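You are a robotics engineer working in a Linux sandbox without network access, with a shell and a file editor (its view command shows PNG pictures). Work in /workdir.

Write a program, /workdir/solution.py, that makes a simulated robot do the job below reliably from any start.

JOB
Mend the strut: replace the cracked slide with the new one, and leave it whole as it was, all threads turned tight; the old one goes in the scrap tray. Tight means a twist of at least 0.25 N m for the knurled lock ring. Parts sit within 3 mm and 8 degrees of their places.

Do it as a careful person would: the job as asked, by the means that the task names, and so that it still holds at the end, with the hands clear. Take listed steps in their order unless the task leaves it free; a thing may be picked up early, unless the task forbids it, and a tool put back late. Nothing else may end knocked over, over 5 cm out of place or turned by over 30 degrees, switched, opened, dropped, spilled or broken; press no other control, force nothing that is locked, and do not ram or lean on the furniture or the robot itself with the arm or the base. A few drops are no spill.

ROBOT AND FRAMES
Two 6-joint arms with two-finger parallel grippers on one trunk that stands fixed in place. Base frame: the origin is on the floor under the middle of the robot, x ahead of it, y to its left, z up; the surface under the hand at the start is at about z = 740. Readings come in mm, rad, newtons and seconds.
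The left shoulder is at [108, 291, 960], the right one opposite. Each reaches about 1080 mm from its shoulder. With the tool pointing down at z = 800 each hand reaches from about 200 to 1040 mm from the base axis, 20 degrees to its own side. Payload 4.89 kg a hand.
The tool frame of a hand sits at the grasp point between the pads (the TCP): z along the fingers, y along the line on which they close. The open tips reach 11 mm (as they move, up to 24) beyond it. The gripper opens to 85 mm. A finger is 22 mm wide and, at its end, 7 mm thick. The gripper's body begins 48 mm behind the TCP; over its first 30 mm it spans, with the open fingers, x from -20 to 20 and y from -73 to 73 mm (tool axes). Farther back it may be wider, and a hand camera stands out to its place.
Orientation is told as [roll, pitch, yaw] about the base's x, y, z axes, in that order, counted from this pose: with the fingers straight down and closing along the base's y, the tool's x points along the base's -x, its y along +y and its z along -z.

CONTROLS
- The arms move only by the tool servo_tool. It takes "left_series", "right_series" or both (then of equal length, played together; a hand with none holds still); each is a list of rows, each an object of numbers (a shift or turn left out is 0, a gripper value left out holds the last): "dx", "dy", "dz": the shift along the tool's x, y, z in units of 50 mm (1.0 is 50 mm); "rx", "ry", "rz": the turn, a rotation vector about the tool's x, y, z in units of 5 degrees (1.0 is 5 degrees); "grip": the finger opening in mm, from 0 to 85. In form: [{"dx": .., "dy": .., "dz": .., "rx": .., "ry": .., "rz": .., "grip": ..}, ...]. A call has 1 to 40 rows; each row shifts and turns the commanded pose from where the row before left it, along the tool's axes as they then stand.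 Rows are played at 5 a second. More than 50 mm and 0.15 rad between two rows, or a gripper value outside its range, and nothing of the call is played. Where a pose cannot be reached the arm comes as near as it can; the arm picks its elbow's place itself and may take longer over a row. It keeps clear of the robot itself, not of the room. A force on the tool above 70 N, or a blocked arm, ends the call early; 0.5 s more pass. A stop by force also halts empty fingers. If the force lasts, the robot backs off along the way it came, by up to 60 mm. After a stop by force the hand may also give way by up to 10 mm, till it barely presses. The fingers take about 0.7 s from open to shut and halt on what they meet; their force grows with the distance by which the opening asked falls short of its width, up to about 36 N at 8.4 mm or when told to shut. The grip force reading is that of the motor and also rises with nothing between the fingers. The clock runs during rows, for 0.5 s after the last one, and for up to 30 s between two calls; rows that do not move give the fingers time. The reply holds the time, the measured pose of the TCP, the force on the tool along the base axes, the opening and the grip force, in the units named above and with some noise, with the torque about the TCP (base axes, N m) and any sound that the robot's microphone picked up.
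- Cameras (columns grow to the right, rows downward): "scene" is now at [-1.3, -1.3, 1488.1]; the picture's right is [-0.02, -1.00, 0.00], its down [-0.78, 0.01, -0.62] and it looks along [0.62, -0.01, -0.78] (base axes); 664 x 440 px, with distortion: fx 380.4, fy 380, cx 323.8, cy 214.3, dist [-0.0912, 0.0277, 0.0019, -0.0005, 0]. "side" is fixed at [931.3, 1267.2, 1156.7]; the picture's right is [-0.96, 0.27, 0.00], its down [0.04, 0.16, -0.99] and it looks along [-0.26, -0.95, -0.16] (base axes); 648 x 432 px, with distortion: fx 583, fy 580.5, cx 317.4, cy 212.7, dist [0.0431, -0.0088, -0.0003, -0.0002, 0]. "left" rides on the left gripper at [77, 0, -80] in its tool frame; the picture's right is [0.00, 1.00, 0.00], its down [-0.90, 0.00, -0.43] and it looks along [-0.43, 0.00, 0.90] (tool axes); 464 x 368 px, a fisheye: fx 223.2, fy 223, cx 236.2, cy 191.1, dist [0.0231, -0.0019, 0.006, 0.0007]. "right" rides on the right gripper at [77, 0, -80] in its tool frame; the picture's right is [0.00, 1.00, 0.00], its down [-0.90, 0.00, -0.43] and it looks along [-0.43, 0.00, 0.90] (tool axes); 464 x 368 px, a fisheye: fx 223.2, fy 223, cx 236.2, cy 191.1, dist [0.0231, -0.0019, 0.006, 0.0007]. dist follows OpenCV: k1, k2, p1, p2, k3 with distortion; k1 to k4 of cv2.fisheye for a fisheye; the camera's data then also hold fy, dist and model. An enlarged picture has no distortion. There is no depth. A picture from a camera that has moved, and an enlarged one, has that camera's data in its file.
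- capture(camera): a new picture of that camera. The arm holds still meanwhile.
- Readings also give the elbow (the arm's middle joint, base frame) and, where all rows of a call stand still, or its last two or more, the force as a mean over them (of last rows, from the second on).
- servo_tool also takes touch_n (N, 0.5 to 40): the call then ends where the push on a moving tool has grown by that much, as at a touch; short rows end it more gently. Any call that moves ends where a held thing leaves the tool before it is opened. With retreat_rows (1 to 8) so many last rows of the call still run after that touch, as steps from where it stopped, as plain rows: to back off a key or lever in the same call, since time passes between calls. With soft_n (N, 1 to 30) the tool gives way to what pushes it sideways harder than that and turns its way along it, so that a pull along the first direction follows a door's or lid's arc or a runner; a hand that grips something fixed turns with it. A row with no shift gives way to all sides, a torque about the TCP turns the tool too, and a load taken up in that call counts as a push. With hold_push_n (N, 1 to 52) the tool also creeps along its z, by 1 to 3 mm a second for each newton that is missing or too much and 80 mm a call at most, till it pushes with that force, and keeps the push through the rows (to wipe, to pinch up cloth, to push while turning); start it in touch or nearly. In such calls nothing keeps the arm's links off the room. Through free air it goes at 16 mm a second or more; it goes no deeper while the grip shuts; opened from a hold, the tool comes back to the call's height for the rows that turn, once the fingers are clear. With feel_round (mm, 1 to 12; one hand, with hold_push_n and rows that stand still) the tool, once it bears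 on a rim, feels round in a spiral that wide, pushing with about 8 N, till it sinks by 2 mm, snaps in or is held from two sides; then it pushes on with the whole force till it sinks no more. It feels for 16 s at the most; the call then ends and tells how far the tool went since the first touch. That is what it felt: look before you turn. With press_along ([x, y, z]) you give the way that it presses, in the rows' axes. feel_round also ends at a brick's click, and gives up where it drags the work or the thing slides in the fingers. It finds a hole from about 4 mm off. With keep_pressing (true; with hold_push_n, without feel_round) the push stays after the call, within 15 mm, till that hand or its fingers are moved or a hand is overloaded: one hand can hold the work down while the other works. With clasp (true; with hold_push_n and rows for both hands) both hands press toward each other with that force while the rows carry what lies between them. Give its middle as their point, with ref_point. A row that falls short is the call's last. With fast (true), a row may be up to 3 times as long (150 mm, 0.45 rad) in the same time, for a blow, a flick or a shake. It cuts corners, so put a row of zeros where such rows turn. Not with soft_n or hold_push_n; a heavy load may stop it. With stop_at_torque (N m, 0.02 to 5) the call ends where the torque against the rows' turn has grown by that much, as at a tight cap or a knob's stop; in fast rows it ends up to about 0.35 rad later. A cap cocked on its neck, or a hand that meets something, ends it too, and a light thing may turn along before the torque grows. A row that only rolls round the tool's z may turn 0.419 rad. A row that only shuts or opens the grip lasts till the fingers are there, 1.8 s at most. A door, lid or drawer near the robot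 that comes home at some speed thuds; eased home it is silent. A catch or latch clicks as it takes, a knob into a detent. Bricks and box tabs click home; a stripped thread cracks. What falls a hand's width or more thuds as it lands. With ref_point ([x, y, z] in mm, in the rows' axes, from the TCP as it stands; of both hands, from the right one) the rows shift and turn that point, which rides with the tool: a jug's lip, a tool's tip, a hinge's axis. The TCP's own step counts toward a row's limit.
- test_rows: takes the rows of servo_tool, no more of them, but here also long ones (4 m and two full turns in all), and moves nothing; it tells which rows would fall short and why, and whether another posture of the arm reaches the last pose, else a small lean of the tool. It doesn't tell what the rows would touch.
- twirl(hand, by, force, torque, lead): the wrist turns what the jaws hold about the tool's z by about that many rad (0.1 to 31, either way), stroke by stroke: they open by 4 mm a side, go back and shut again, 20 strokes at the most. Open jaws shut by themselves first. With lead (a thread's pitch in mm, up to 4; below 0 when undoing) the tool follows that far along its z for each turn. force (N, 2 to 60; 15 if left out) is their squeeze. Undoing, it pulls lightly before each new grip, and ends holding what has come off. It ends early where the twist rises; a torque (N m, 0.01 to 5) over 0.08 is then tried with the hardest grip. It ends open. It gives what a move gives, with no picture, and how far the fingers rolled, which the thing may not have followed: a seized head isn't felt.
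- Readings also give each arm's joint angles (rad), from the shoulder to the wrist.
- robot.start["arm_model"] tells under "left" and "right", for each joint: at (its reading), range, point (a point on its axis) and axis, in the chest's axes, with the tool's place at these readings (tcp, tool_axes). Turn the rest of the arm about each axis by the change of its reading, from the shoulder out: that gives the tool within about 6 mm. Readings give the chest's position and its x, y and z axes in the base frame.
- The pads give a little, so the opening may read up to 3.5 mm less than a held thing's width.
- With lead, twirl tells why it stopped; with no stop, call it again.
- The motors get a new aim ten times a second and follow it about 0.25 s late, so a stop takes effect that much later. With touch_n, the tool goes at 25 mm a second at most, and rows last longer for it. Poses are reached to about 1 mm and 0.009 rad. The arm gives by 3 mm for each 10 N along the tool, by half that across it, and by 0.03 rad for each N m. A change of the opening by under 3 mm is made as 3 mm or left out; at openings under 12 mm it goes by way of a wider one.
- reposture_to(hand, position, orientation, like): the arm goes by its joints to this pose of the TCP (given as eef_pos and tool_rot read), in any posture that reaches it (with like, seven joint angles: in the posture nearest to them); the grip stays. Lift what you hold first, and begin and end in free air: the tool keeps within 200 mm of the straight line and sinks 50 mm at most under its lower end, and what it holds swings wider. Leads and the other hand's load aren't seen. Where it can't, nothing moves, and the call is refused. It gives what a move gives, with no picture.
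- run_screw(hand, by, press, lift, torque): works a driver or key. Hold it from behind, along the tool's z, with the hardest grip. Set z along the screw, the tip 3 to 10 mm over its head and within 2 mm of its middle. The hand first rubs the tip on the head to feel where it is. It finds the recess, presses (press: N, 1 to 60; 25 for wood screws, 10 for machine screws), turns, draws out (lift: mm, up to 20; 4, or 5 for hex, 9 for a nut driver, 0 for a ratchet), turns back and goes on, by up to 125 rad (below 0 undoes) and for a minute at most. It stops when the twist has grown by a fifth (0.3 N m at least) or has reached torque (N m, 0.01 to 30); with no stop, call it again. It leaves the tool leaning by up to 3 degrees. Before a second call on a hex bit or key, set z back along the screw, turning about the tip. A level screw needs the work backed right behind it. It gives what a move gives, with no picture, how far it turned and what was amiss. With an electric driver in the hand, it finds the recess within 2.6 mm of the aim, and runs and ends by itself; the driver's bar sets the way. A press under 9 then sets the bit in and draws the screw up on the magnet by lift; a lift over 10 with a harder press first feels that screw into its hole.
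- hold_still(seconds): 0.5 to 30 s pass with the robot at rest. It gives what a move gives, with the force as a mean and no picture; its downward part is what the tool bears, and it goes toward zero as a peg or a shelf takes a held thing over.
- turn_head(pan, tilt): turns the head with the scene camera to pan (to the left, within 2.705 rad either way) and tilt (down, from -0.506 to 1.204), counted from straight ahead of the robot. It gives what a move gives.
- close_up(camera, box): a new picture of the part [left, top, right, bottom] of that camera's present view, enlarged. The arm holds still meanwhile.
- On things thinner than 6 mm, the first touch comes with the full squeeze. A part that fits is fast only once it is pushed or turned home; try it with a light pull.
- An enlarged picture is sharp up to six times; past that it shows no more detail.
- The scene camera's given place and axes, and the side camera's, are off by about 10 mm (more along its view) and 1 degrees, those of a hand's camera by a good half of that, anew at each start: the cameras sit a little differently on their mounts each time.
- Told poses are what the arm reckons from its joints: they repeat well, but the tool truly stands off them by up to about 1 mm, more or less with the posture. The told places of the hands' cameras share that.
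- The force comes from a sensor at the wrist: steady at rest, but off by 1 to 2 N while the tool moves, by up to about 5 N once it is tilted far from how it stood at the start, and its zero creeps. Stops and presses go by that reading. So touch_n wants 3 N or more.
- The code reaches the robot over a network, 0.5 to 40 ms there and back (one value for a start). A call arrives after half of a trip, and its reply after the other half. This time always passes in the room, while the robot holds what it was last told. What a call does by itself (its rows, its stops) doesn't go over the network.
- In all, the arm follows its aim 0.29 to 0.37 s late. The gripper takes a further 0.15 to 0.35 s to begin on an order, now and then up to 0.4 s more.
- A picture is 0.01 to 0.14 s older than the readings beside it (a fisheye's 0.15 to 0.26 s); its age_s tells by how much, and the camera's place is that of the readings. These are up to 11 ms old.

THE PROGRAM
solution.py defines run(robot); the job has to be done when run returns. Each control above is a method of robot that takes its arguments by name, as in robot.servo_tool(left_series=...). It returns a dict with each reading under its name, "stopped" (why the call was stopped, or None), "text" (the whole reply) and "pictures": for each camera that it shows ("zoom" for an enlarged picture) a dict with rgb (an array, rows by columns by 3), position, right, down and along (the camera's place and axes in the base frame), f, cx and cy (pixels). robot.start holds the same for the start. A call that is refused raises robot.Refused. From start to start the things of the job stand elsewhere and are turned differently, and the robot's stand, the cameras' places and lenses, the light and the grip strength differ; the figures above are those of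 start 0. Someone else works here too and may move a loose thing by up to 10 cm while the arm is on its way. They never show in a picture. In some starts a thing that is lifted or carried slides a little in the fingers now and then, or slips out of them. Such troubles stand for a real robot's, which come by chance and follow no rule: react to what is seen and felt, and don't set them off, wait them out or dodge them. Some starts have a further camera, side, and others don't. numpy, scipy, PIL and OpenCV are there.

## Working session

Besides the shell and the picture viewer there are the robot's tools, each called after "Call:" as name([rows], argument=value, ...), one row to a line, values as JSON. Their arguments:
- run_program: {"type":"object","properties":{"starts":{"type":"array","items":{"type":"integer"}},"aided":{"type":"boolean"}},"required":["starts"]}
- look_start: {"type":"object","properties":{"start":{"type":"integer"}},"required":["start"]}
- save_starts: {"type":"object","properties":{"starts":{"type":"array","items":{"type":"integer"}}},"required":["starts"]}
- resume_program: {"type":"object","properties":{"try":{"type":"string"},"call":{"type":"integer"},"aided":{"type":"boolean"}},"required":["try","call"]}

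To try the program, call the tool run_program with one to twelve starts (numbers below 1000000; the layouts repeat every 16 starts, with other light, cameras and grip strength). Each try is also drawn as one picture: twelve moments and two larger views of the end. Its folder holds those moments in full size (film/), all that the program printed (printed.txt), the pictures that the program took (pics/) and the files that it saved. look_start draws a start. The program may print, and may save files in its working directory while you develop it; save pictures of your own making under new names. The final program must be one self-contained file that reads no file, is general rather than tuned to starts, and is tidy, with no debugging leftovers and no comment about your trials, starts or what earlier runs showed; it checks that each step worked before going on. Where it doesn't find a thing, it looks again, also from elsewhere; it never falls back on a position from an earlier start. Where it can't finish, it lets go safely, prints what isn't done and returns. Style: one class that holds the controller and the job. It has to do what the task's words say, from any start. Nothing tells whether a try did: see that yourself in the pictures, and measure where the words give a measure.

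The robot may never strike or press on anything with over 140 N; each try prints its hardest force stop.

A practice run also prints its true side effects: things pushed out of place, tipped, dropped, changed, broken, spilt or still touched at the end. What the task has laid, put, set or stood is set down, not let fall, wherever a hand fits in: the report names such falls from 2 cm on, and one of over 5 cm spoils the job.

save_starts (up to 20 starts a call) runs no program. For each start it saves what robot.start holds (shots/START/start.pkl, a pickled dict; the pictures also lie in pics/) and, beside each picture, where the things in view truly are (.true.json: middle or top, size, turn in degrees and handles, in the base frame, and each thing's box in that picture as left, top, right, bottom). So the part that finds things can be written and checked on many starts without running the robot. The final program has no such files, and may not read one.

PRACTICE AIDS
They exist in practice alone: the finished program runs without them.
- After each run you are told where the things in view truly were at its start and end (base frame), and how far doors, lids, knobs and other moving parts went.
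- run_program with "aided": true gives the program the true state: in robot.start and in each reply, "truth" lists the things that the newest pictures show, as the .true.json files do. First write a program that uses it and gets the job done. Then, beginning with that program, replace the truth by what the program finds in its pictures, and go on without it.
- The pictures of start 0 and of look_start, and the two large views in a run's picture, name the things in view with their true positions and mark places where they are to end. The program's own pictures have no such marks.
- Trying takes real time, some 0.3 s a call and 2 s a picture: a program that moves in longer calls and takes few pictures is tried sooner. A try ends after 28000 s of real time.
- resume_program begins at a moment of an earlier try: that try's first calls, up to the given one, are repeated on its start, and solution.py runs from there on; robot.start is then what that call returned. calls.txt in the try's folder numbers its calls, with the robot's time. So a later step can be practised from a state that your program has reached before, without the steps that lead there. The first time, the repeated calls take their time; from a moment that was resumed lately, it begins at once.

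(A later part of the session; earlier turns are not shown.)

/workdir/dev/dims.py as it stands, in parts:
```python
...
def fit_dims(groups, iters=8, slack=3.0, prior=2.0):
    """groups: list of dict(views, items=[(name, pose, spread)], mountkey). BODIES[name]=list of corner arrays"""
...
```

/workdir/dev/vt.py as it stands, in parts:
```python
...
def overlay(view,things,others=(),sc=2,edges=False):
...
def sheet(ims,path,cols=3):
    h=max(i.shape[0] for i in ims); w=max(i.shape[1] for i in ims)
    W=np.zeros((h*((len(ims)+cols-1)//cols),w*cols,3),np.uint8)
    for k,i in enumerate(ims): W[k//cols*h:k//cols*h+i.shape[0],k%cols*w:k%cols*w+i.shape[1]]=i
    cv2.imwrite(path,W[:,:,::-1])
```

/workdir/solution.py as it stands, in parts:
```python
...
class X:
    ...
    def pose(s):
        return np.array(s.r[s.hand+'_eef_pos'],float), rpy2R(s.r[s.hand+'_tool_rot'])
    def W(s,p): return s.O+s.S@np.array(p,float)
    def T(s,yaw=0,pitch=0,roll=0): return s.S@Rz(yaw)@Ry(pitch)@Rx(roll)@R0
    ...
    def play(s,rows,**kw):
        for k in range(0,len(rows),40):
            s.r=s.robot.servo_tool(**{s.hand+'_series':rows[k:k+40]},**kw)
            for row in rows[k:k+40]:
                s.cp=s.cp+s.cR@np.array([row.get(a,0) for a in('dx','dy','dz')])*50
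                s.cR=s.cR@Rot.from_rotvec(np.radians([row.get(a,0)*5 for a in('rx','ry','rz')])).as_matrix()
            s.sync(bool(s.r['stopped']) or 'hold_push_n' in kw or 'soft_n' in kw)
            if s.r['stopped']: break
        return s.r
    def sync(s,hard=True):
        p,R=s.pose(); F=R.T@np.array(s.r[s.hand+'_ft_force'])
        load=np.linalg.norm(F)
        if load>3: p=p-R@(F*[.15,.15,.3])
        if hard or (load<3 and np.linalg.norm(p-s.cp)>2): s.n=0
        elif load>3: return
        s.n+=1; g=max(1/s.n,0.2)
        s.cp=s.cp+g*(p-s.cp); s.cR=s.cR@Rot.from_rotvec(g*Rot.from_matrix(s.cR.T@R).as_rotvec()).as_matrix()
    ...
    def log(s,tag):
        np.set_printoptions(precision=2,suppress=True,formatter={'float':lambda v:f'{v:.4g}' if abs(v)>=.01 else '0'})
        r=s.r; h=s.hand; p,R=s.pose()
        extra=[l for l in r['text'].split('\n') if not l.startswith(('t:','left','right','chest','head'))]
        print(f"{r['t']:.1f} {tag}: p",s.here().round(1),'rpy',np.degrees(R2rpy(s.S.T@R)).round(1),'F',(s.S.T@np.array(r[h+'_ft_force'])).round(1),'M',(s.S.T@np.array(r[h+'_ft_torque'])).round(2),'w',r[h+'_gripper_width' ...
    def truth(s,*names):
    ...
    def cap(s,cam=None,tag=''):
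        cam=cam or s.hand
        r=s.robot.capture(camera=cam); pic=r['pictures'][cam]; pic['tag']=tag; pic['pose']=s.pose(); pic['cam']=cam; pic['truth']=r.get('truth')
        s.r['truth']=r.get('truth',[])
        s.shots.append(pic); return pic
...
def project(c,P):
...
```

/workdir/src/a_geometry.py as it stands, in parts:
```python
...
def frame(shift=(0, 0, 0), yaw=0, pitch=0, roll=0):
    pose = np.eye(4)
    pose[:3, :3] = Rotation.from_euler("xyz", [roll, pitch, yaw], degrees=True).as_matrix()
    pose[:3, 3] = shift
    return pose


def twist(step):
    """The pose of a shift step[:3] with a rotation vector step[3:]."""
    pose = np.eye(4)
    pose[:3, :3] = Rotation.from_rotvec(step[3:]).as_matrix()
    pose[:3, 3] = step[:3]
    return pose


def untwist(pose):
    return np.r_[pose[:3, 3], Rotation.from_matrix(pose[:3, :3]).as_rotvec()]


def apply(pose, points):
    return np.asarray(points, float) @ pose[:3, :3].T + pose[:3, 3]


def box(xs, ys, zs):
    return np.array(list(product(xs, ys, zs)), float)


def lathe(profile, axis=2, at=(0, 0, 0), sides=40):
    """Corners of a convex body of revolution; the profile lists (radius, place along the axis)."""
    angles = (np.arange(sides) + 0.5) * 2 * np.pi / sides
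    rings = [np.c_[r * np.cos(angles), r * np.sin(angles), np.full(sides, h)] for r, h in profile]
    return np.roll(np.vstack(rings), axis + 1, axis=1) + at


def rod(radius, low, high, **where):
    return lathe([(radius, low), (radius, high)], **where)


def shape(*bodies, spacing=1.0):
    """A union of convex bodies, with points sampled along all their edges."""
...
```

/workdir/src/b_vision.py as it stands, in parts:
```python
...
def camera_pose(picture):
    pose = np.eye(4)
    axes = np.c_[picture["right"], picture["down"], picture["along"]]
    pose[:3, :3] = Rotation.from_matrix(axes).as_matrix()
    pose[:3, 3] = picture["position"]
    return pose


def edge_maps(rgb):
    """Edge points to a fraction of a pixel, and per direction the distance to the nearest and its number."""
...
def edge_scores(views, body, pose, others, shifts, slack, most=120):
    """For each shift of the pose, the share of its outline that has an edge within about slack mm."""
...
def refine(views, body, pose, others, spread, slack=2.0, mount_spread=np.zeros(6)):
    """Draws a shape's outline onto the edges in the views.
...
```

View /workdir/view/a.png

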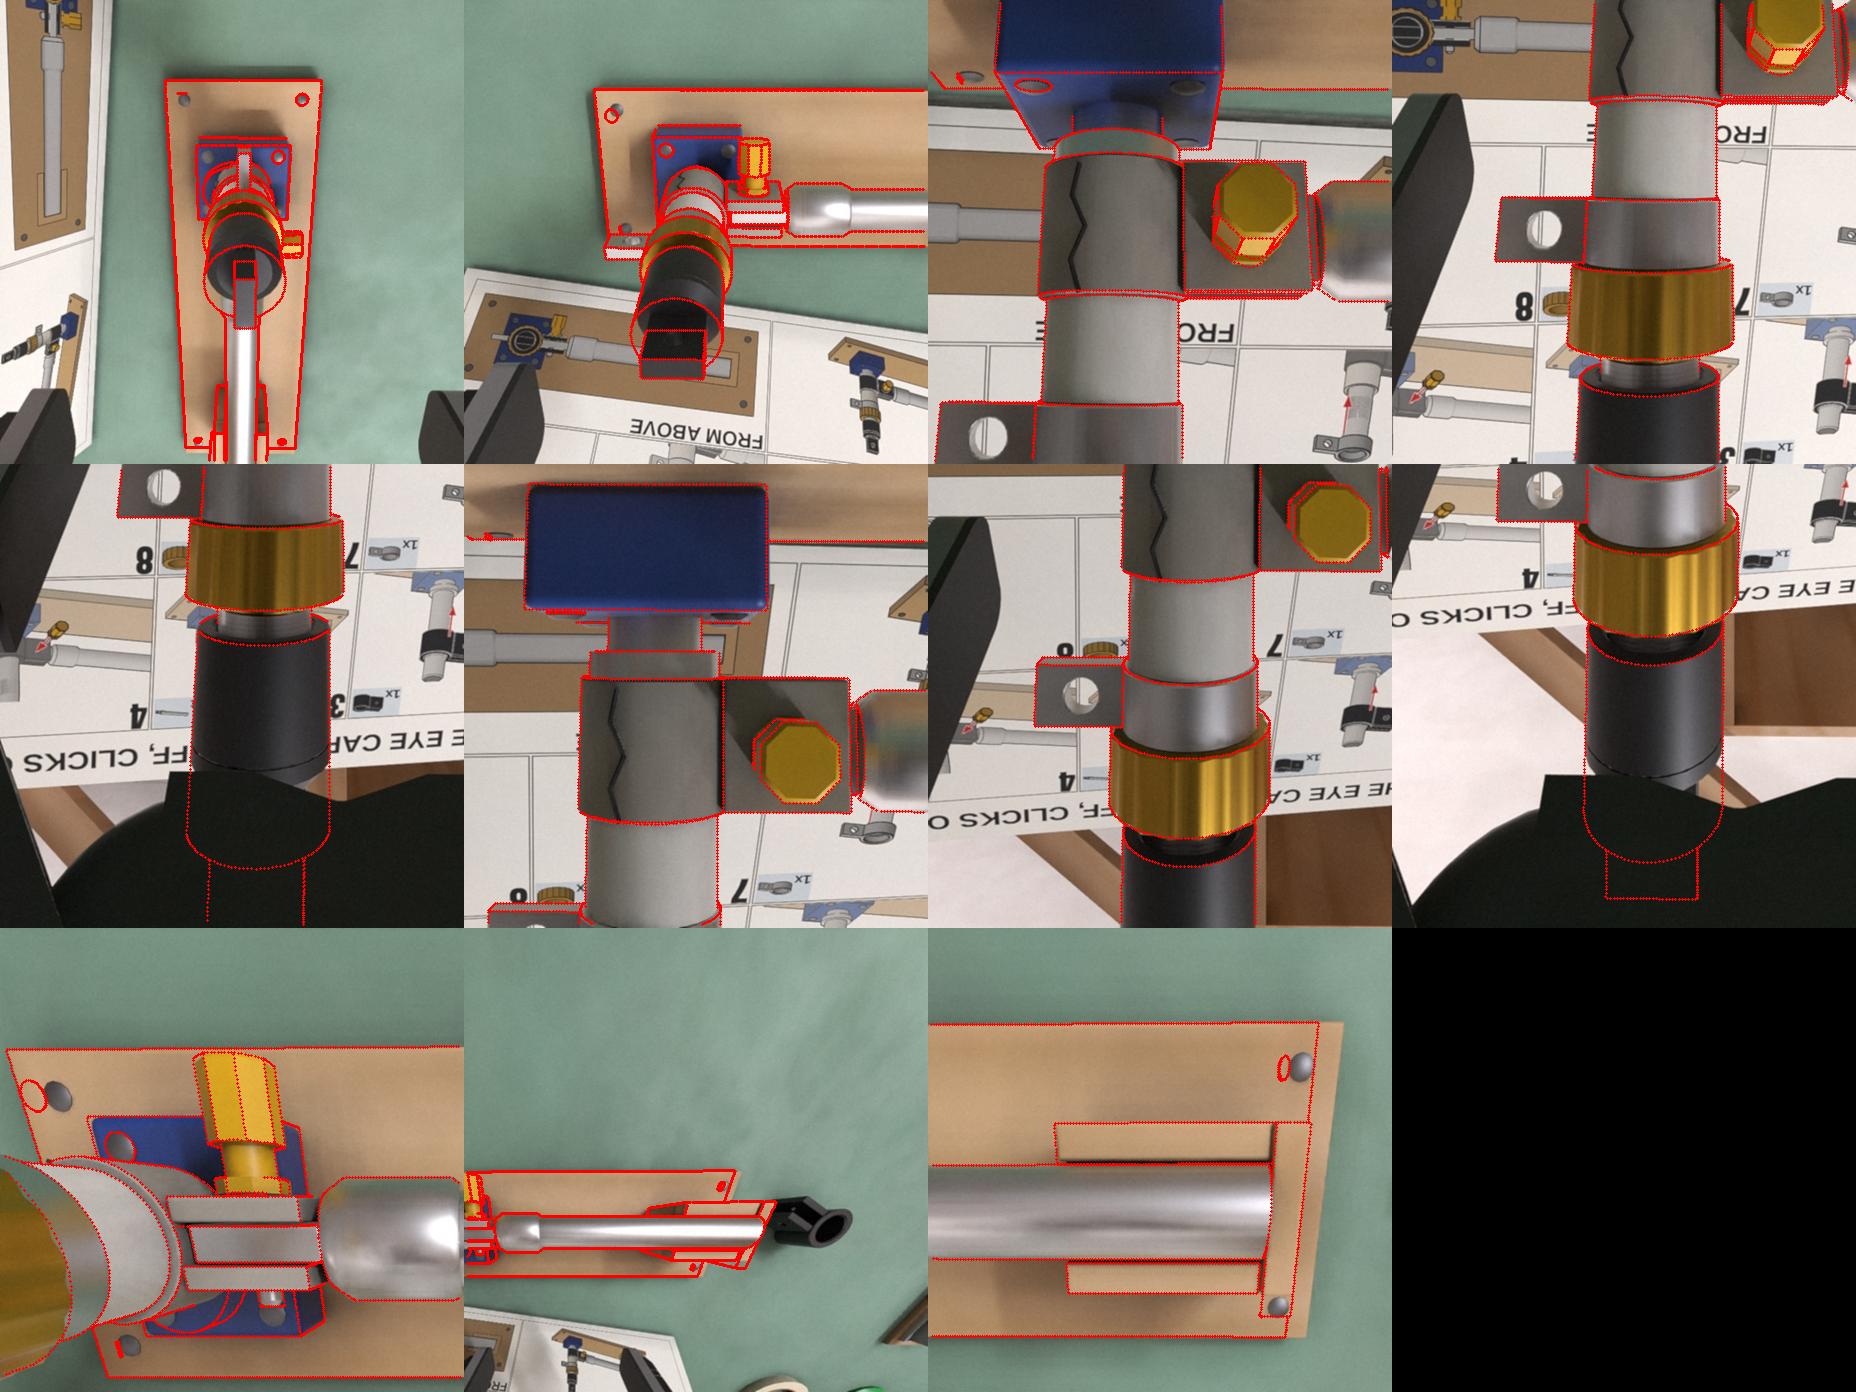

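```bash
cd /workdir; cat > src/c_models.py <<'E'


# ---------------------------------------------------------------- the things

BENCH = 740
SEATS = {"stand": (0, 0, 0), "old slide": (0, 0, 52), "new slide": (0, 0, 52), "tube": (30, 0, 68),
         "pin": (30, 0, 68), "spacer": (0, 0, 82), "collar": (0, 0, 104), "ring": (0, 0, 118), "cap": (0, 0, 140)}
SLIDE = [rod(16, 0, 30), rod(11.5, -0.1, 30.1), box((16, 45), (4.6, 9.6), (0, 30)),
         box((16, 45), (-9.6, -4.6), (0, 30)), box((16, 45), (-4.6, 4.6), (0, 6))]
BODIES = {
    "stand": [box((-60, 260), (-50, 50), (0, 12)), box((-25, 25), (-30, 30), (12, 38)),
              lathe([(11, 38), (11, 160), (9.5, 162)]), rod(14, 46, 52),
              box((180, 231), (11.5, 19.5), (12, 68)), box((180, 231), (-19.5, -11.5), (12, 68)),
              box((232, 240), (-19.5, 19.5), (12, 68)),
              *[rod(3.7, 12, 12.4, at=(x, y, 0)) for x in (-49, 249) for y in (-39, 39)],
              *[rod(4, 38, 38.4, at=(x, y, 0)) for x in (-17.5, 17.5) for y in (-22.5, 22.5)]],
    "old slide": SLIDE,
    "new slide": SLIDE,
    "tube": [box((-12, 17), (-4, 4), (-10, 10)), lathe([(11, 17), (14, 21), (14, 42), (11, 46)], axis=0),
             rod(11, 46, 200, axis=0)],
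    "pin": [rod(3, -14.5, 10, axis=1), rod(8.1, 10, 13, axis=1, sides=8), rod(5, 13, 20, axis=1),
            rod(8.1, 20, 36, axis=1, sides=8)],
    "spacer": [rod(14.7, 0, 22), rod(11.5, -0.1, 22.1)],
    "collar": [rod(15.3, 0, 14), rod(11.5, -0.1, 14.1), box((-37, -15), (-3, 3), (0, 14))],
    "ring": [rod(18.6, 0, 16), rod(11.5, -0.1, 16.1)],
    "cap": [rod(15.3, 0, 26), lathe([(15.3, 26), (12, 30)]), box((-10, 10), (-4, 4), (30, 54))],
    "tray": [box((-75, 75), (-60, 60), (0, 4)), *[box((-75, 75), (y, y + 3), (0, 30)) for y in (-60, 57)],
             *[box((x, x + 3), (-60, 60), (0, 30)) for x in (-75, 72)]],
    "leaflet": [np.vstack([box((-210, 210), (0, -193), [0]), box((-210, 210), (-140, -193), [265])])],
}
SHAPES = {name: shape(*bodies, spacing=1 if name not in ("tray", "leaflet") else 3) for name, bodies in BODIES.items()}


# ---------------------------------------------------------------- the arm

DOWN = np.diag([-1.0, 1.0, -1.0, 1.0])


def finger_reach(width):
    """How far the tips stand out beyond the TCP."""
    return 24.5 - 0.0024 * (width - 10) ** 2


@lru_cache
def gripper(width):
    tip, half = finger_reach(width), width / 2
    side = [box((-11, 11), (half, half + 7.5), (tip - 37.5, tip)),
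            np.vstack([box((-8, 8), (half + 7, half + 11), [tip - 14]), box((-13, 13), (half + 7, half + 22), [tip - 38])]),
            np.vstack([box((-18, 18), (half + 1, half + 28), [tip - 40]), box((-20, 20), (5, 60 + half / 3), [-65])])]
    body = np.vstack([box((-20, 20), (-42, 42), [-48]), box((-38, 38), (-42, 42), (-95, -130))])
    return shape(*side, *[corners * [1, -1, 1] for corners in side], body, spacing=5)


def posture(tool, axis, side):
    """The last joint's angle and balls (x, y, z, radius) round the arm's links, or None if the pose is out of reach."""
    tip, along = tool[:3, 3], tool[:3, 2]
    wrist = tip - 242 * along
    x, y = (wrist - axis)[:2]
    if np.hypot(x, y) < 230 or min(norm(tip[:2]), norm(wrist[:2])) < 300:
        return None
    swing = np.arctan2(y, x) + side * np.arcsin(134 / np.hypot(x, y))
    ahead, left = np.array([np.cos(swing), np.sin(swing), 0]), np.array([-np.sin(swing), np.cos(swing), 0])
    link = np.cross(along, left)
    if norm(link) < 0.3:
        return None
    link /= norm(link)
    bend = wrist - 100 * link
    forearm_end = bend + side * 127 * left
    out, up = (forearm_end - axis) @ ahead, forearm_end[2] - axis[2]
    span = np.hypot(out, up)
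    if not 200 < span < 800 or out < 60:
        return None
    rise = np.arctan2(up, out) + np.arccos((425 ** 2 + span ** 2 - 392 ** 2) / (2 * 425 * span))
    elbow = axis + 425 * (np.cos(rise) * ahead + [0, 0, np.sin(rise)])
    centres = np.vstack([np.linspace(elbow, forearm_end, 12), np.linspace(forearm_end + side * 25 * left, bend, 5),
                         np.linspace(bend, wrist, 4), np.linspace(wrist - 20 * along, tip - 140 * along, 4)])
    balls = np.vstack([np.c_[centres, np.full(len(centres), 48)],
                       np.c_[apply(tool, [(83, 0, -96), (55, 0, -108)]), [24, 24]]])
    return np.arctan2(link @ tool[:3, 1], -link @ tool[:3, 0]), balls


def gap(balls, body, pose):
    """The least distance between balls (x, y, z, radius) and a posed shape; it counts up to 30 mm."""
    centres, least = apply(inv(pose), balls[:, :3]), 30.0
    for solid in body.solids:
        near = norm(centres - solid.centre, axis=1) - balls[:, 3] < solid.radius + least
        if near.any():
            heights = (centres[near] @ solid.planes[:, :3].T + solid.planes[:, 3]).max(1)
            least = min(least, (heights - balls[near, 3]).min())
    return least


def dots(body, pose, most=400):
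    """Balls without size along a shape's edges."""
    points = apply(pose, body.points[::len(body.points) // most + 1])
    return np.c_[points, np.zeros(len(points))]


def lean_and_spin(tool):
    """A tool's orientation as a turn about the vertical, followed by a lean away from straight down."""
    axis = np.cross([0, 0, -1], tool[:3, 2])
    lean = axis / max(norm(axis), 1e-9) * np.arccos(np.clip(-tool[2, 2], -1, 1))
    upright = twist(np.r_[0, 0, 0, -lean]) @ tool @ DOWN
    return lean, np.arctan2(upright[1, 0], upright[0, 0])
E
cat > src/d_motion.py <<'E'


class Mender:
    """Drives one arm through the job."""

    def __init__(self, robot):
        self.robot = robot
        self.reading = robot.start
        self.hand = "left"
        self.aim = self.tool()
        self.settled = 1
        self.mount = np.eye(4)
        self.lens = None
        self.strut = None
        self.poses = {}
        self.held = None
        self.hold = np.eye(4)

    # ------------------------------------------------------------ readings

    def read(self, name):
        return np.array(self.reading[f"{self.hand}_{name}"], float)

    def tool(self):
        pose = frame(self.read("eef_pos"), *np.degrees(self.read("tool_rot"))[::-1])
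        return pose @ DOWN

    def width(self):
        return float(self.read("gripper_width"))

    def use(self, hand):
        self.hand, self.settled = hand, 1
        self.aim = self.tool()

    # ------------------------------------------------------------ planning

    def posture(self, tool):
        side = 1 if self.hand == "left" else -1
        return posture(tool, np.array(self.reading["chest position"]) + [60, side * 420, 0], side)

    def things(self, *left_out):
        return [(SHAPES[name], pose) for name, pose in self.poses.items() if name not in (self.held, *left_out)]

    def clear(self, tool, width, margin, left_out=(), load=None):
        """Whether the arm reaches the pose, with the hand and its load (shape, pose in the hand) clear of all else."""
        arm = self.posture(tool)
        if arm is None or abs(arm[0]) > 2.98 or (arm[1][:, 2] - arm[1][:, 3]).min() < BENCH + 10:
            return False
        hand = gripper(round(width))
        balls = np.vstack([dots(hand, tool), *([dots(load[0], tool @ load[1], 200)] if load else [])])
        if balls[:, 2].min() < self.strut[2, 3] + min(margin, 10):
            return False
        for body, pose in self.things(*left_out):
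            wide = 12 if body is SHAPES["leaflet"] else 0
            if min(gap(balls, body, pose) - wide, gap(arm[1], body, pose) - wide,
                   gap(dots(body, pose), hand, tool)) < margin:
                return False
        return True

    def way(self, start, goal, step=35, turn=0.12):
        """Poses along a straight way; the hand turns the way round that its last joint allows."""
        ends = []
        for tool in (start, goal):
            lean, spin = lean_and_spin(tool)
            arm = self.posture(tool)
            swing = np.arctan2(tool[1, 3] - (420 if self.hand == "left" else -420), tool[0, 3] - 60)
            near = swing - (arm[0] if arm else 0)
            ends.append(np.r_[tool[:3, 3], lean, near + (spin - near + np.pi) % (2 * np.pi) - np.pi])
        change = ends[1] - ends[0]
        count = int(max(norm(change[:3]) / step, norm(change[3:]) / turn)) + 1
        return [twist(p[:6]) @ frame(yaw=np.degrees(p[6])) @ DOWN for p in np.linspace(*ends, count + 1)[1:]]

    def route(self, goal, left_out=()):
        """Up, across and down again, as low as the things on the way allow."""
        load = (SHAPES[self.held], self.hold) if self.held else None
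        for extra in (0, 30, 60, 100, 150, 210, 280):
            top = max(self.aim[2, 3], goal[2, 3]) + extra
            first, second = (frame((0, 0, top - pose[2, 3])) @ pose for pose in (self.aim, goal))
            legs = [(self.aim, first, -3), (first, second, 12), (second, goal, 1)]
            if all(self.clear(pose, self.width(), margin, left_out, load)
                   for start, end, margin in legs for pose in self.way(start, end, 20)):
                return [pose for start, end, _ in legs if norm(untwist(inv(start) @ end)) > 1e-3
                        for pose in self.way(start, end)]
        return None

    # ------------------------------------------------------------ moving

    def play(self, poses, grip=None, rest=2, **options):
        """Leads the hand through the poses. Returns why it was stopped, or None."""
        poses = [*poses, *[poses[-1] if poses else self.aim] * rest]
        for first in range(0, len(poses), 40):
            rows = []
            for pose in poses[first:first + 40]:
                step = untwist(inv(self.aim) @ pose)
                row = dict(zip(("dx", "dy", "dz", "rx", "ry", "rz"), np.r_[step[:3] / 50, np.degrees(step[3:]) / 5].round(6).tolist()))
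                rows.append(row if grip is None else dict(row, grip=float(grip)))
                self.aim = pose
            self.reading = self.robot.servo_tool(**{self.hand + "_series": rows}, **options)
            stopped = self.follow_aim("hold_push_n" in options)
            if stopped:
                return stopped
        return None

    def follow_aim(self, crept):
        """Keeps track of the commanded pose, which the rows count from."""
        tool = self.tool()
        force = tool[:3, :3].T @ self.read("ft_force")
        loaded = norm(force) > 6
        if loaded:
            tool = tool @ frame(-force * [0.15, 0.15, 0.3])
        error = untwist(inv(self.aim) @ tool)
        stopped = self.reading["stopped"]
        if not stopped and not crept and (norm(error[:3]) > 5 or norm(error[3:]) > 0.06):
            stopped = "fell short"
        if stopped or crept:
            self.aim, self.settled = tool, 1
        elif not loaded:
            self.settled = min(self.settled + 1, 5)
            self.aim = self.aim @ twist(error / self.settled)
        return stopped

    def go(self, goal, step=35, turn=0.12, **options):
        return self.play(self.way(self.aim, goal, step, turn), **options)

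    def shift(self, by, step=35, **options):
        return self.go(frame(by) @ self.aim, step, **options)

    def grip(self, width):
        return self.play([], grip=width, rest=1)

    def travel(self, goal, left_out=()):
        poses = self.route(goal, left_out)
        return poses is not None and not self.play(poses)

    # ------------------------------------------------------------ looking

    def view(self, picture):
        pose = camera_pose(picture) @ self.mount
        hand = [(gripper(round(self.width())), self.tool())]
        return dict(picture, pose=pose, hand=hand, edges=edge_maps(picture["rgb"]))

    def glance(self):
        picture = self.robot.capture(camera=self.hand)["pictures"][self.hand]
        self.lens = dict(picture, pose=inv(self.tool()) @ camera_pose(picture))
        return self.view(picture)

    def eye(self, tool):
        return tool @ self.lens["pose"] @ self.mount

    def zoom(self, point, size):
        """An enlarged picture of about size mm round a point."""
        seen = apply(inv(self.eye(self.tool())), point)
        half = np.clip(self.lens["f"] * np.arctan2(size / 2, norm(seen)), 32, 150)
        limit = np.array(self.lens["rgb"].shape[1::-1])
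        middle = np.clip(project(self.lens, seen), half, limit - half)
        corners = np.r_[middle - half, middle + half].astype(int).tolist()
        return self.view(self.robot.close_up(camera=self.hand, box=corners)["pictures"]["zoom"])

    def viewpoint(self, point, distance, yaw, pitch=0, roll=0):
        """The tool's pose that has the point before its camera, in the clear part of the picture."""
        tool = frame(yaw=yaw, pitch=pitch, roll=roll) @ DOWN
        tool[:3, 3] = point - apply(self.eye(tool), distance * np.array([0, -0.2, 0.98]))
        return tool
E
cat > dev/dev.py <<'E'


# ================= dev helpers
import pickle, time
np.set_printoptions(precision=2,suppress=True,linewidth=200)
TN={'old slide':'cracked slide','new slide':'new slide','tube':'brace tube','pin':'brace pin','spacer':'spacer sleeve','collar':'strap collar','ring':'knurled lock ring','cap':'eye cap','tray':'scrap tray','leaflet':'strut leaflet'}
class Dev(Mender):
    def __init__(s,robot):
        super().__init__(robot); s.views=[]; s.T={}; s.tag=''
    def setup(s,hand,post,yaw):
        s.use(hand); s.strut=frame((*post,740),yaw); s.poses['stand']=s.strut; s.yaw=yaw
    def W(s,*p): return apply(s.strut,p)
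    def view(s,picture):
        v=super().view(picture)
        s.views.append(dict(picture,tool=s.tool(),width=s.width(),tag=s.tag,mount=s.mount,poses=dict(s.poses),held=s.held,hold=s.hold,truth=dict(s.T)))
        return v
    def upd(s):
        r=s.robot.capture(camera=s.hand)
        for t in r.get('truth',[]):
            if 'centre' in t: s.T[t['name']]=t
    def truth(s,*names):
        s.upd()
        for n in names:
            t=s.T.get(TN[n])
            if t: print('   T',n,apply(inv(s.strut),t['centre']).round(1),(t['yaw']+180-s.yaw+180)%360-180,t['tilt'])
    def log(s,tag):
        r=s.reading; t=inv(s.strut)@s.tool(); e=Rotation.from_matrix((t@DOWN)[:3,:3]).as_euler('xyz',degrees=True)[::-1]
        extra=[l for l in r['text'].split('\n') if not l.startswith(('t:','left','right','chest','head'))]
        print(f"{r['t']:.1f} {tag}: p",t[:3,3].round(1),'ypr',e.round(1),'F',(s.strut[:3,:3].T@s.read('ft_force')).round(1),'Mz',s.read('ft_torque')[2],'w',s.width(),' | '.join(x[:90] for x in extra))
    def save(s): pickle.dump(s.views,open('views.pkl','wb'))
E
cat > mk.sh <<'E'
#!/bin/bash
# ./mk.sh [dev files]: builds solution.py from src/ plus dev files
cat src/*.py "$@" > solution.py
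E
sed -n 25,36p runs/009_start9/calls.txt | tr '\n' ';'; grep -n "" runs/009_start9/calls.txt | sed -n 115,140p | tr '\n' ';'; cut -c1-150 runs/009_start9/printed.txt | sed -n 25,60p
```

```text
25 37.2 s capture;26 38.0 s servo_tool;27 39.7 s servo_tool;28 42.2 s servo_tool;29 44.1 s servo_tool;30 46.6 s servo_tool;31 47.9 s servo_tool;32 47.9 s capture;33 48.8 s servo_tool;34 50.2 s servo_tool;35 52.7 s servo_tool;36 54.8 s servo_tool;115:115 160.4 s servo_tool;116:116 160.5 s capture;117:117 160.5 s close_up;118:118 162.3 s servo_tool;119:119 163.4 s servo_tool;120:120 165.0 s servo_tool;121:121 166.4 s servo_tool;122:122 166.4 s capture;123:123 168.1 s servo_tool;124:124 168.2 s capture;125:125 168.2 s close_up;126:126 169.8 s servo_tool;127:127 169.9 s capture;128:128 169.9 s close_up;129:129 171.4 s servo_tool;130:130 172.8 s servo_tool;131:131 172.9 s capture;132:132 172.9 s close_up;133:133 175.2 s servo_tool;134:134 177.4 s servo_tool;135:135 177.5 s capture;136:136 177.5 s close_up;137:137 178.4 s servo_tool;138:138 180.6 s servo_tool;139:139 181.5 s servo_tool;140:140 183.2 s servo_tool;175.2 by [ 0  0 60]: p [39.2 -0.1 142.8] rpy [-0.2 25.1 -0.1] F [0.3 1 1] M [-0.13 -0.08 0.02] w 19.2 g 31.9 
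177.4 by [ 0  0 62]: p [38.6 0.6 204.6] rpy [-0.1 25.1 -0.1] F [0 0.4 0.5] M [-0.04 -0.11 -0.02] w 19.2 g 31.5 
    T cracked slide [13.2 0.7 189] -136.0 0 [914.0, 944.0]
178.4 by [ 0  0 20]: p [38.7 0.6 224.6] rpy [-0.1 25.1 -0.1] F [-0.6 1 0.5] M [-0.11 -0.16 0.01] w 19.2 g 31.8 
180.6 go [-285.7 14.85 200]: p [-217.4 11.2 205.7] rpy [-0.2 25.2 -0.2] F [0.1 1.1 0.6] M [-0.1 -0.08 0.04] w 19.2 g 31.7 
181.5 go [-285.7 14.85 45]: p [-217.6 11.1 204.6] rpy [-0.1 25.1 -0.1] F [0.1 0.6 0.6] M [-0.05 -0.11 0.01] w 19.2 g 32.0 
183.2 by [  0   0 -25]: p [-217.6 10.8 179.7] rpy [-0.1 25.1 -0.1] F [0.1 1.1 1.6] M [-0.14 -0.17 0.04] w 19.2 g 31.4 
184.5 grip 36: p [-217.5 10.9 179.7] rpy [-0.2 25.1 -0.1] F [0.1 1.6 1.8] M [-0.2 -0.16 0.07] w 36.5 g 0.1 heard: thud
    T cracked slide [-344.6 16.3 19] 67.0 90 [741.0, 778.0]
185.8 by [  0   0 240]: p [-214 13.6 253.6] rpy [-0.7 28 0.6] F [0.9 1.8 1] M [-0.18 -0.06 0.08] w 36.5 g 0.1 stops so far: 1, the hardest at 70 N | s
188.7 go [200 100 280]: p [200 98.8 285.9] rpy [-0.7 9.5 79.8] F [-0.9 0.1 0.3] M [-0.04 -0.15 -0.01] w 36.5 g 0.2 stops so far: 1, the hardest at 70 
191.1 go [364.3 116.4 179.9]: p [319.7 111.4 210.2] rpy [-2.7 21.2 141] F [-0.5 -1.1 -0.3] M [0.08 -0.04 0.04] w 36.5 g 0.1 stops so far: 1, the harde
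192.8 go [364.3 116.4 29.88]: p [363.8 116.2 29.4] rpy [-2.7 21.1 141] F [-0.6 -0.4 -0.5] M [0 -0.06 0.02] w 36.5 g 0.1 stops so far: 1, the hardest a
194.3 grip 0: p [363.9 116.1 29.5] rpy [-2.6 21.2 141] F [-0.8 -0.5 0.2] M [-0.01 -0.08 0.02] w 19.2 g 31.3 stops so far: 1, the hardest at 70 N
196.0 by [  0   0 200]: p [363.6 115.8 229.3] rpy [-2.7 21.1 141] F [0.1 -1 -1.2] M [0.08 0.01 0.01] w 19.2 g 32.0 stops so far: 1, the hardest at 70 
198.5 go [200 100 240]: p [198.6 100.3 239.2] rpy [-0.2 24.8 79.8] F [-0.3 0.8 0.7] M [-0.04 -0.04 -0.02] w 19.2 g 32.2 stops so far: 1, the hardest a
201.3 go [39.07 0 203.9]: p [38.2 1.3 202.8] rpy [-0.1 24.7 -0.2] F [0.6 1.1 1] M [-0.14 -0.04 0.03] w 19.2 g 31.6 stops so far: 1, the hardest at 70 
    T new slide [-1.7 1.4 191] -136.0 4 [914.0, 949.0]
```

```bash
cd /workdir; ls src dev
cat > dev/x1.py <<'E'
def run(robot):
    m=Dev(robot); m.setup('right',(689.2,131.2),45)
    m.go(frame((420,-450,1200))@DOWN); m.use('left'); m.grip(85); m.shift((0,0,120)); m.glance(); m.log('up')
    m.poses['leaflet']=frame((900,40,740),38)@frame((0,96,0))
    m.poses['old slide']=m.strut@frame(SEATS['old slide'])
    spots=dict(cap=(-20,110,0),ring=(50,110,0),collar=(140,110,0),spacer=(210,110,0),pin=(-100,92,8),tube=(29.5,177,13))
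    for n,p in spots.items(): m.poses[n]=m.strut@frame(p)
    m.poses['new slide']=frame((886,484,740),211)@frame((-14,0,0))
    jobs=[(n,apply(m.poses[n],c),170,s,[(0,0),(-90,15),(110,10),(20,-30)]) for n,c,s in[('cap',(0,0,27),80),('ring',(0,0,8),60),('collar',(-10,0,7),75),('spacer',(0,0,11),60),('pin',(0,11,0),70),('tube',(15,0,0),90),('new slide',(14,0,15),85)]]
    jobs+=[('tube',apply(m.poses['tube'],(95,0,0)),230,260,[(-90,10),(90,10)]),('stand',m.W(0,0,90),240,190,[(0,0),(-90,-15),(90,10),(-45,-25),(-130,20)]),
           ('stand',m.W(215,0,40),200,130,[(0,0),(-90,-15),(90,10),(-150,20)]),('stand',m.W(100,0,30),330,400,[(-90,20),(90,20),(0,20)]),('stand',m.W(0,0,155),170,60,[(-90,-30),(0,-10)])]
    for n,p,d,s,dirs in jobs:
        for yaw,pitch in dirs:
            m.tag=n
            if m.travel(m.viewpoint(p,d,45+yaw,pitch)): m.zoom(p,s)
            else: print('no',n,yaw,pitch,m.reading['stopped'])
    m.travel(frame(m.W(-130,120,120),45)@DOWN); m.tag='hand'
    for w in (85,50,30,15): m.grip(w); m.glance(); m.zoom(apply(m.tool(),(0,0,-10)),170)
    m.truth(*TN); m.save()
E
./mk.sh dev/dev.py dev/x1.py; python3 -c "import solution"
```

```text
dev:
dev.py
dims.py
e1.py
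e10.py
e11.py
e2.py
e3.py
e4.py
e5.py
e6.py
e7.py
e8.py
e9.py
lib.py
t1.py
t2.py
vt.py

src:
a_geometry.py
b_vision.py
c_models.py
d_motion.py
```

Call:
resume_program(try="runs/009_start9", call=125, aided=true)

```text
start 9: the program ran to its end; ended at 383 s after 99 calls; force stops 0; side effects: none; picture: runs/016_start9/film.png
truly, at the start (base frame, mm): new slide middle [886.0, 484.0, 755.0], turned 31.0 degrees; brace tube middle [777.0, 218.0, 808.0], turned -135.0 degrees; brace pin middle [703.0, 159.0, 808.0], turned -135.0 degrees; spacer sleeve middle [689.0, 131.0, 833.0], turned -135.0 degrees; strap collar middle [682.0, 124.0, 851.0], turned -135.0 degrees; knurled lock ring middle [689.0, 131.0, 866.0], turned -135.0 degrees; eye cap middle [689.0, 131.0, 907.0], turned -135.0 degrees; cracked slide middle [699.0, 140.0, 807.0], turned -135.0 degrees; scrap tray top [459.0, -78.0, 744.0], turned -132.0 degrees; scrap tray middle [459.0, -78.0, 755.0], turned -132.0 degrees; set screw box middle [679.0, -269.0, 762.0], turned -138.0 degrees; strut leaflet middle [900.0, 40.0, 873.0], turned -142.0 degrees
truly, at the end (base frame, mm): new slide middle [886.0, 484.0, 755.0], turned 31.0 degrees; brace tube middle [651.0, 344.0, 753.0], turned -135.0 degrees; brace pin middle [553.0, 126.0, 747.0], turned -135.0 degrees; spacer sleeve middle [760.0, 357.0, 751.0], turned -130.0 degrees; strap collar middle [721.0, 308.0, 747.0], turned -1.0 degrees; knurled lock ring middle [647.0, 244.0, 748.0], turned 136.0 degrees; eye cap middle [598.0, 195.0, 767.0], turned -135.0 degrees; cracked slide middle [699.0, 141.0, 807.0], turned -134.0 degrees; scrap tray top [459.0, -78.0, 744.0], turned -132.0 degrees; scrap tray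 middle [459.0, -78.0, 755.0], turned -132.0 degrees; strut leaflet middle [900.0, 40.0, 873.0], turned -142.0 degrees; set screw box middle [679.0, -269.0, 762.0], turned -138.0 degrees
175.2 up: p [119.7 180.4 319.4] ypr [0.  0.  0.4] F [-0.5 -0.4  0.2] Mz -0.04 w 84.7 
no cap -90 15 None
no ring -90 15 None
no new slide -90 15 None
no stand -90 20 None
   T old slide [13.9  0.  67. ] 1.0 0
   T new slide [388.6 110.3  15. ] 166.0 0
   T tube [123.5 177.5  13. ] 0.0 12
   T pin [-100.    92.6    7. ] 0.0 90
   T spacer [209.7 109.6  11. ] 5.0 0
   T collar [147.5 102.5   7. ] 134.0 0
   T ring [ 49.9 109.6   8. ] -89.0 0
   T cap [-19.4 109.6  27. ] 0.0 0
   T tray [-310.7   14.8   15. ] 3.0 0
   T leaflet [  84.6 -213.5  133. ] -7.0 0
```

```bash
cd /workdir; cat >> dev/vt.py <<'E'
exec(open('/workdir/src/c_models.py').read())
def loadviews(run):
    out=[]
    for p in pickle.load(open(f'/workdir/runs/{run}/views.pkl','rb')):
        v=dict(p); v['told']=camera_pose(p); v['pose']=v['told']@p['mount']; v['edges']=edge_maps(p['rgb']); v['hand']=[(gripper(round(p['width'])),p['tool'])]; out.append(v)
    return out
E
cat > dev/t3.py <<'E'
exec(open('dev/vt.py').read()); exec(open('dev/dims.py').read())
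V=loadviews('016_start9'); S=frame((689.2,131.2,740),45)
VS=[v for v in V if v['tag']=='stand']
whole=shape(*[c+SEATS[n] for n in ('stand','old slide') for c in BODIES[n]])
P,M=refine(VS,whole,S,[],np.array([2,2,2,0,0,.01]),slack=6,mount_spread=np.array([5,5,5,.015,.015,.015]))
print(untwist(inv(S)@P),untwist(M))
for v in V: v['pose']=v['told']@M
sheet([overlay(v,[(whole,P)],sc=1) for v in VS[:12]],'view/a.png',4)
pickle.dump((P,M),open('view/pm.pkl','wb'))
E
python3 dev/t3.py
```

```text
[-0.2   0.16 -1.52  0.    0.    0.  ] [10.79 -2.19 -3.63 -0.   -0.   -0.  ]
```

View /workdir/view/a.png

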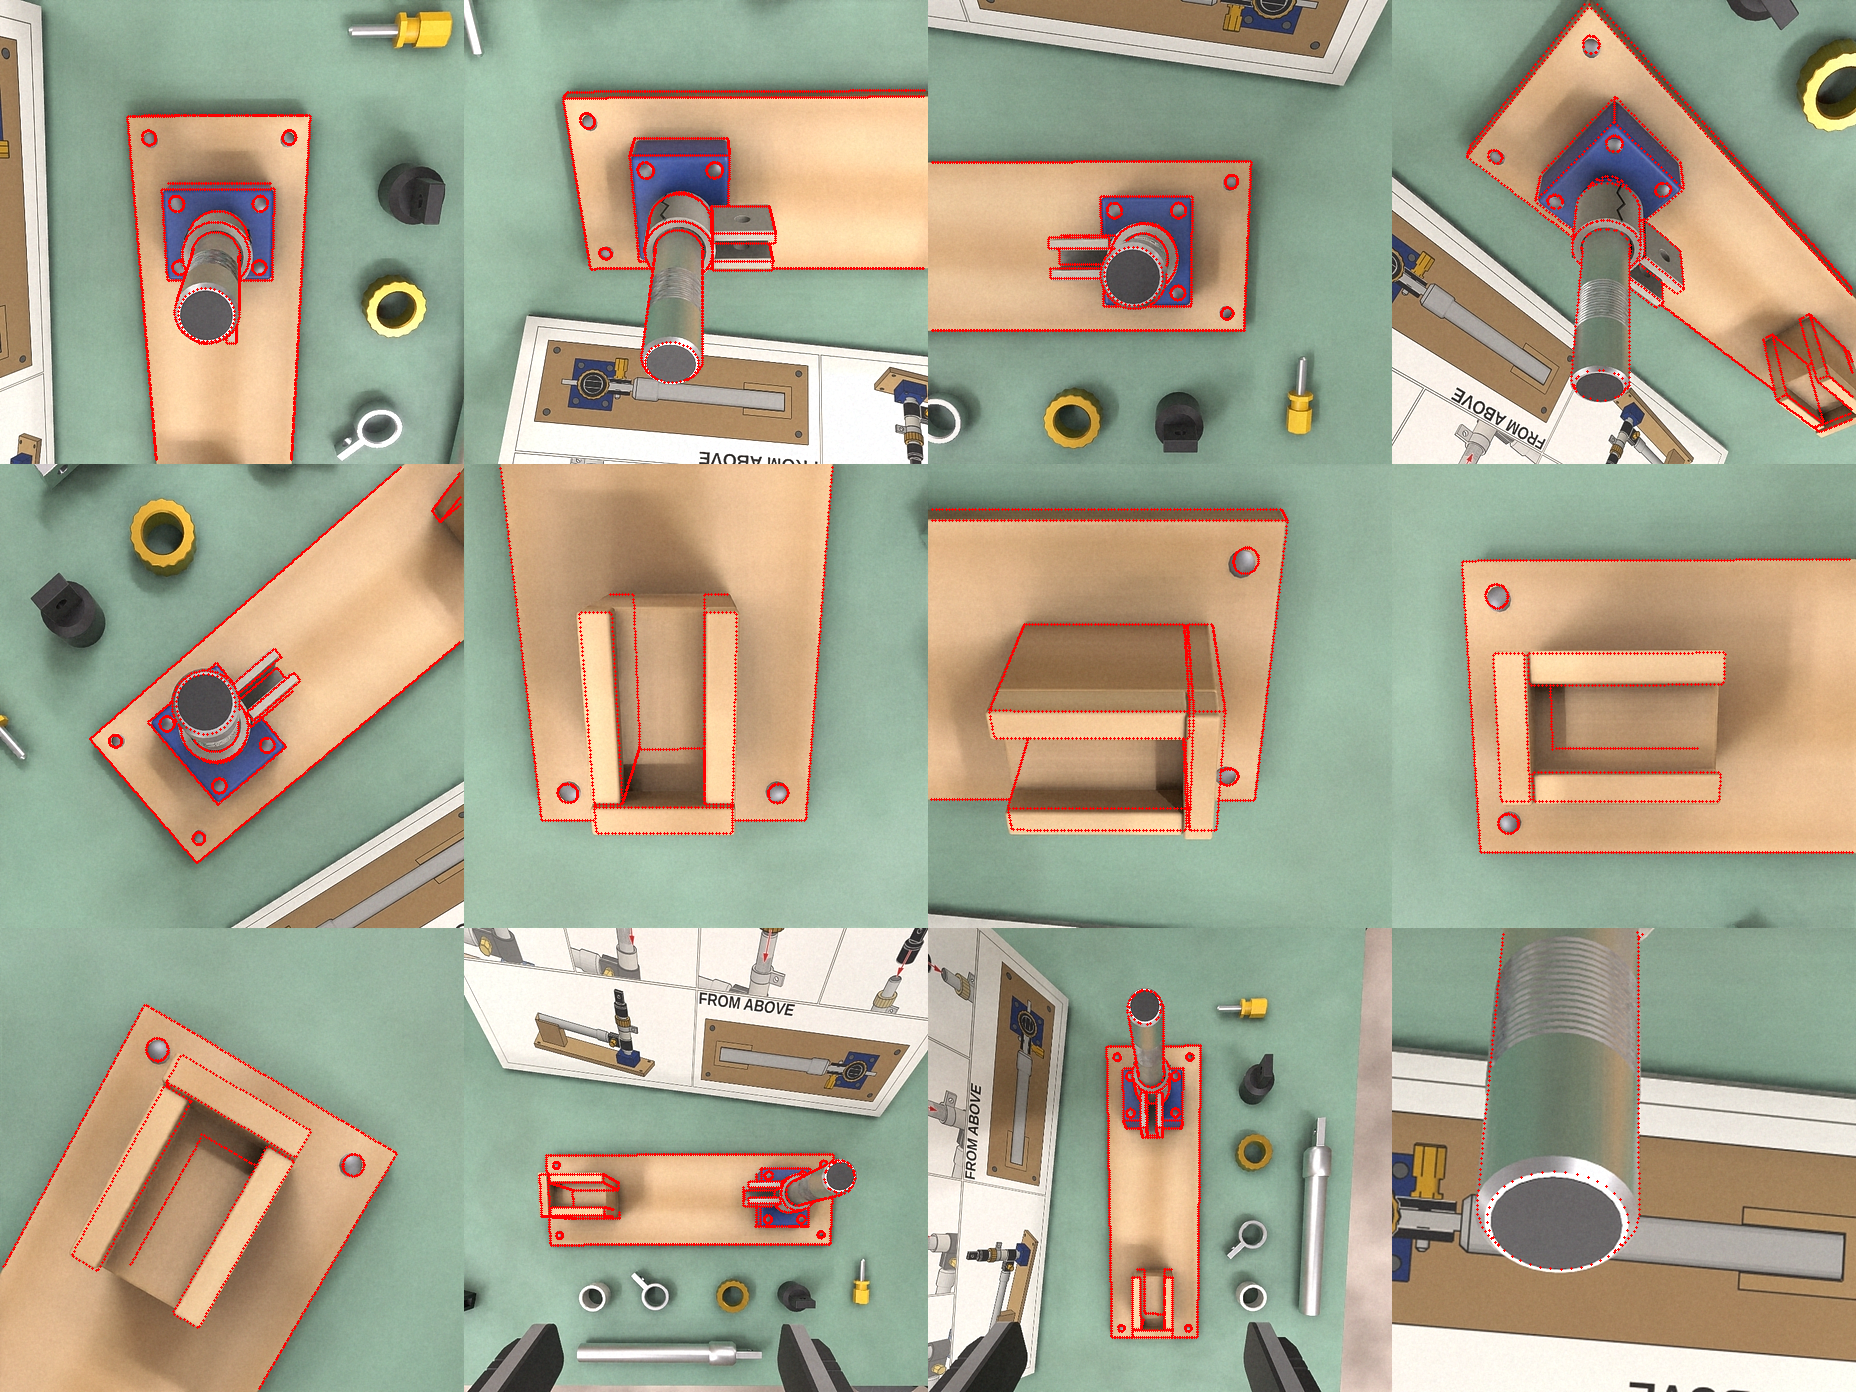

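```bash
cd /workdir; python3 - <<'E'
s=open('src/c_models.py').read()
old=s[s.index("              box((180, 231), (11.5"):s.index("              *[rod(3.7")]
new='''              box((180, 240), (-19.5, 19.5), (12, 57)), box((232, 240), (-19.5, 19.5), (57, 68)),
              box((180, 231), (11.5, 19.5), (57, 68)), box((180, 231), (-19.5, -11.5), (57, 68)),
'''
s=s.replace(old,new).replace("lathe([(11, 38), (11, 160), (9.5, 162)])","rod(11, 38, 158.5), lathe([(11, 158.5), (9, 162)])")
open('src/c_models.py','w').write(s)
E
cat > dev/t3.py <<'E'
exec(open('dev/vt.py').read()); exec(open('dev/dims.py').read())
V=loadviews('016_start9'); S=frame((689.2,131.2,740),45)
P,M=pickle.load(open('view/pm.pkl','rb'))
for v in V: v['pose']=v['told']=v['told']@M
S=P
init=dict(cap=frame((-19.4,109.6,0)),ring=frame((49.9,109.6,0)),collar=frame((147.5,102.5,0),134)@frame((10.3,0,0)),spacer=frame((209.7,109.6,0)),pin=frame((-100,81.6,7.5)),tube=frame((123.5,177.5,13),0,0,0)@frame(pitch=1.1)@frame((-94,0,0),roll=-17))
init['new slide']=frame((388.6,110.3,0),166)@frame((-14.5,0,0))
G=[dict(views=[v for v in V if v['tag']=='stand'],mountkey=1,items=[('stand',S,np.array([.01,.01,.01,0,0,.001])),('old slide',S@frame((0,0,52)),np.array([.5,.5,0,.02,.02,.03]))])]
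ims=[]
for n,p in init.items():
    vs=[v for v in V if v['tag']==n]
    sp=np.array([2,2,.3,0,0,.05]) if n not in('pin','tube') else np.array([2,2,2,.2,.05,.05])
    q,_=refine(vs,SHAPES[n],S@p,[],sp,slack=3); d=untwist(inv(S@p)@q); print(n,d[:3],np.degrees(d[3:]),edge_scores(vs,SHAPES[n],q,[],np.zeros((1,3)),.3))
    G.append(dict(views=vs,mountkey=1,items=[(n,q,sp*.05)]))
    ims+=[overlay(v,[(SHAPES[n],q)],sc=1) for v in vs[:4]]
fit_dims(G,slack=2,prior=2)
sheet([cv2.resize(i,None,fx=.8,fy=.8,interpolation=cv2.INTER_AREA) for i in ims],'view/a.png',5)
E
python3 dev/t3.py
```

```text
cap [-0.24 -0.07  0.05] [ 0.    0.   -0.39] [0.56]
ring [ 0.65  0.35 -0.12] [0.   0.   0.55] [0.61]
collar [0.41 0.11 0.05] [0.   0.   0.61] [0.56]
spacer [ 0.25  0.74 -0.14] [ 0.    0.   -2.21] [0.64]
pin [0.49 1.21 0.54] [0.27 0.22 0.46] [0.7]
tube [ 0.41  0.87 -0.65] [-9.97 -0.68 -0.41] [0.38]
new slide [0.44 0.77 0.6 ] [ 0.    0.   -0.32] [0.52]
cap 0 -15.2..15.6  -15.2..15.5  1.0?..25.6?
cap 1 -15.0?..15.4?  -15.3..15.4  25.6?..30.9?
cap 2 -9.5..10.0  -3.7..4.0  30.0??..54.5?
collar 0 -15.4..15.5  -15.7..15.3  -0.1?..14.8?
collar 1 -11.5??..11.5??  -11.5??..11.5??  -0.1??..14.1??
collar 2 -36.0..-15.0??  -2.8..2.9  1.2?..14.5?
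new slide 0 -15.8..16.9  -16.9..15.8  0.1?..30.3?
new slide 1 -11.5??..11.5??  -11.5??..11.5??  -0.1??..30.1??
new slide 2 16.9..44.3  4.3..9.1  0.8?..29.7?
new slide 3 16.9..44.1  -10.0..-5.2  0.2?..29.3?
new slide 4 17.3..44.3  -4.7..4.2  0.5?..6.7?
old slide 0 -16.6?..17.4?  -16.7?..17.2?  0.6?..29.9
old slide 1 -11.5??..11.5??  -11.5??..11.5??  -0.1??..30.1??
old slide 2 16.8?..44.2?  5.0?..9.8?  0.2?..28.9
old slide 3 17.0?..44.1?  -9.2?..-4.3?  -0.0??..29.3
old slide 4 16.0??..43.8?  -4.6??..4.4?  0.6??..7.7?
pin 0 -2.9..1.9  -14.5..10.0??  -2.4?..3.8?
pin 1 -7.4..7.4  10.1..13.2  -7.0?..7.8?
pin 2 -5.4..5.6  13.0??..20.0??  -4.8?..4.2?
pin 3 -7.4..7.5  20.1..36.0  -7.1?..7.7?
ring 0 -18.3..18.2  -18.3..18.5  0.8?..16.6?
ring 1 -11.5??..11.5??  -11.5??..11.5??  -0.1??..16.1??
spacer 0 -14.8..15.1  -14.8..15.1  0.7?..22.5?
spacer 1 -11.5??..11.5??  -11.5??..11.5??  -0.1??..22.1??
stand 0 -59.8..260.0  -50.0..49.7  0.3?..11.6
stand 1 -24.6..24.4  -29.7..29.5  13.3?..38.0
stand 2 -11.1..11.0  -11.0..11.1  39.8?..161.0
stand 3 -10.7..10.5  -10.6..10.7  158.5?..162.5
stand 4 -13.8?..13.5??  -13.5??..14.0?  45.5??..52.0??
stand 5 180.2..238.5  -19.7..19.8  12.2?..57.2
stand 6 230.8..238.8  -19.6..19.6  58.2?..71.7
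stand 7 180.5..230.7  11.8..19.6  57.0??..69.2
stand 8 180.2..230.8  -19.9..-12.0  57.5..69.3
stand 9 -52.1..-44.1  -42.3..-34.1  12.0?..12.3?
stand 10 -52.0..-44.0  33.9..41.9  10.7??..12.0?
stand 11 244.2..252.3  -42.2..-34.1  12.1?..12.3?
stand 12 244.1..252.1  33.8..42.0  12.4?..12.6?
stand 13 -20.7..-13.1  -25.7..-18.4  38.9?..39.0?
stand 14 -20.8..-13.2  18.3..25.6  37.6??..38.0?
stand 15 13.5..21.0  -25.8..-19.6  38.6?..38.8?
stand 16 13.1..20.8  18.0..25.8  38.3?..38.8?
tube 0 -11.9..17.0  -4.8..0.4  -3.1?..11.6?
tube 1 17.0..48.6  -14.2..13.1  -13.6?..14.4
tube 2 46.0??..199.5?  -11.0..10.8  -11.3?..10.9?
('m', 1) [0.29 0.44 1.22] [ 0.16 -0.07 -0.03]
stand 0 [-0. -0.  0.] [-0.   -0.    0.02]
old slide 0 [-0.03  0.1   0.  ] [-0.18 -0.1   0.49]
cap 1 [0. 0. 0.] [ 0.   -0.   -0.01]
ring 2 [-0.  0.  0.] [-0. -0.  0.]
collar 3 [ 0. -0.  0.] [ 0.   -0.   -0.08]
spacer 4 [0. 0. 0.] [ 0. -0. -0.]
pin 5 [-0.    0.    0.01] [-0.17 -0.01  0.02]
tube 6 [ 0.01 -0.01  0.02] [-0.24 -0.06  0.04]
new slide 7 [ 0.   -0.01  0.  ] [-0.    0.    0.15]
```

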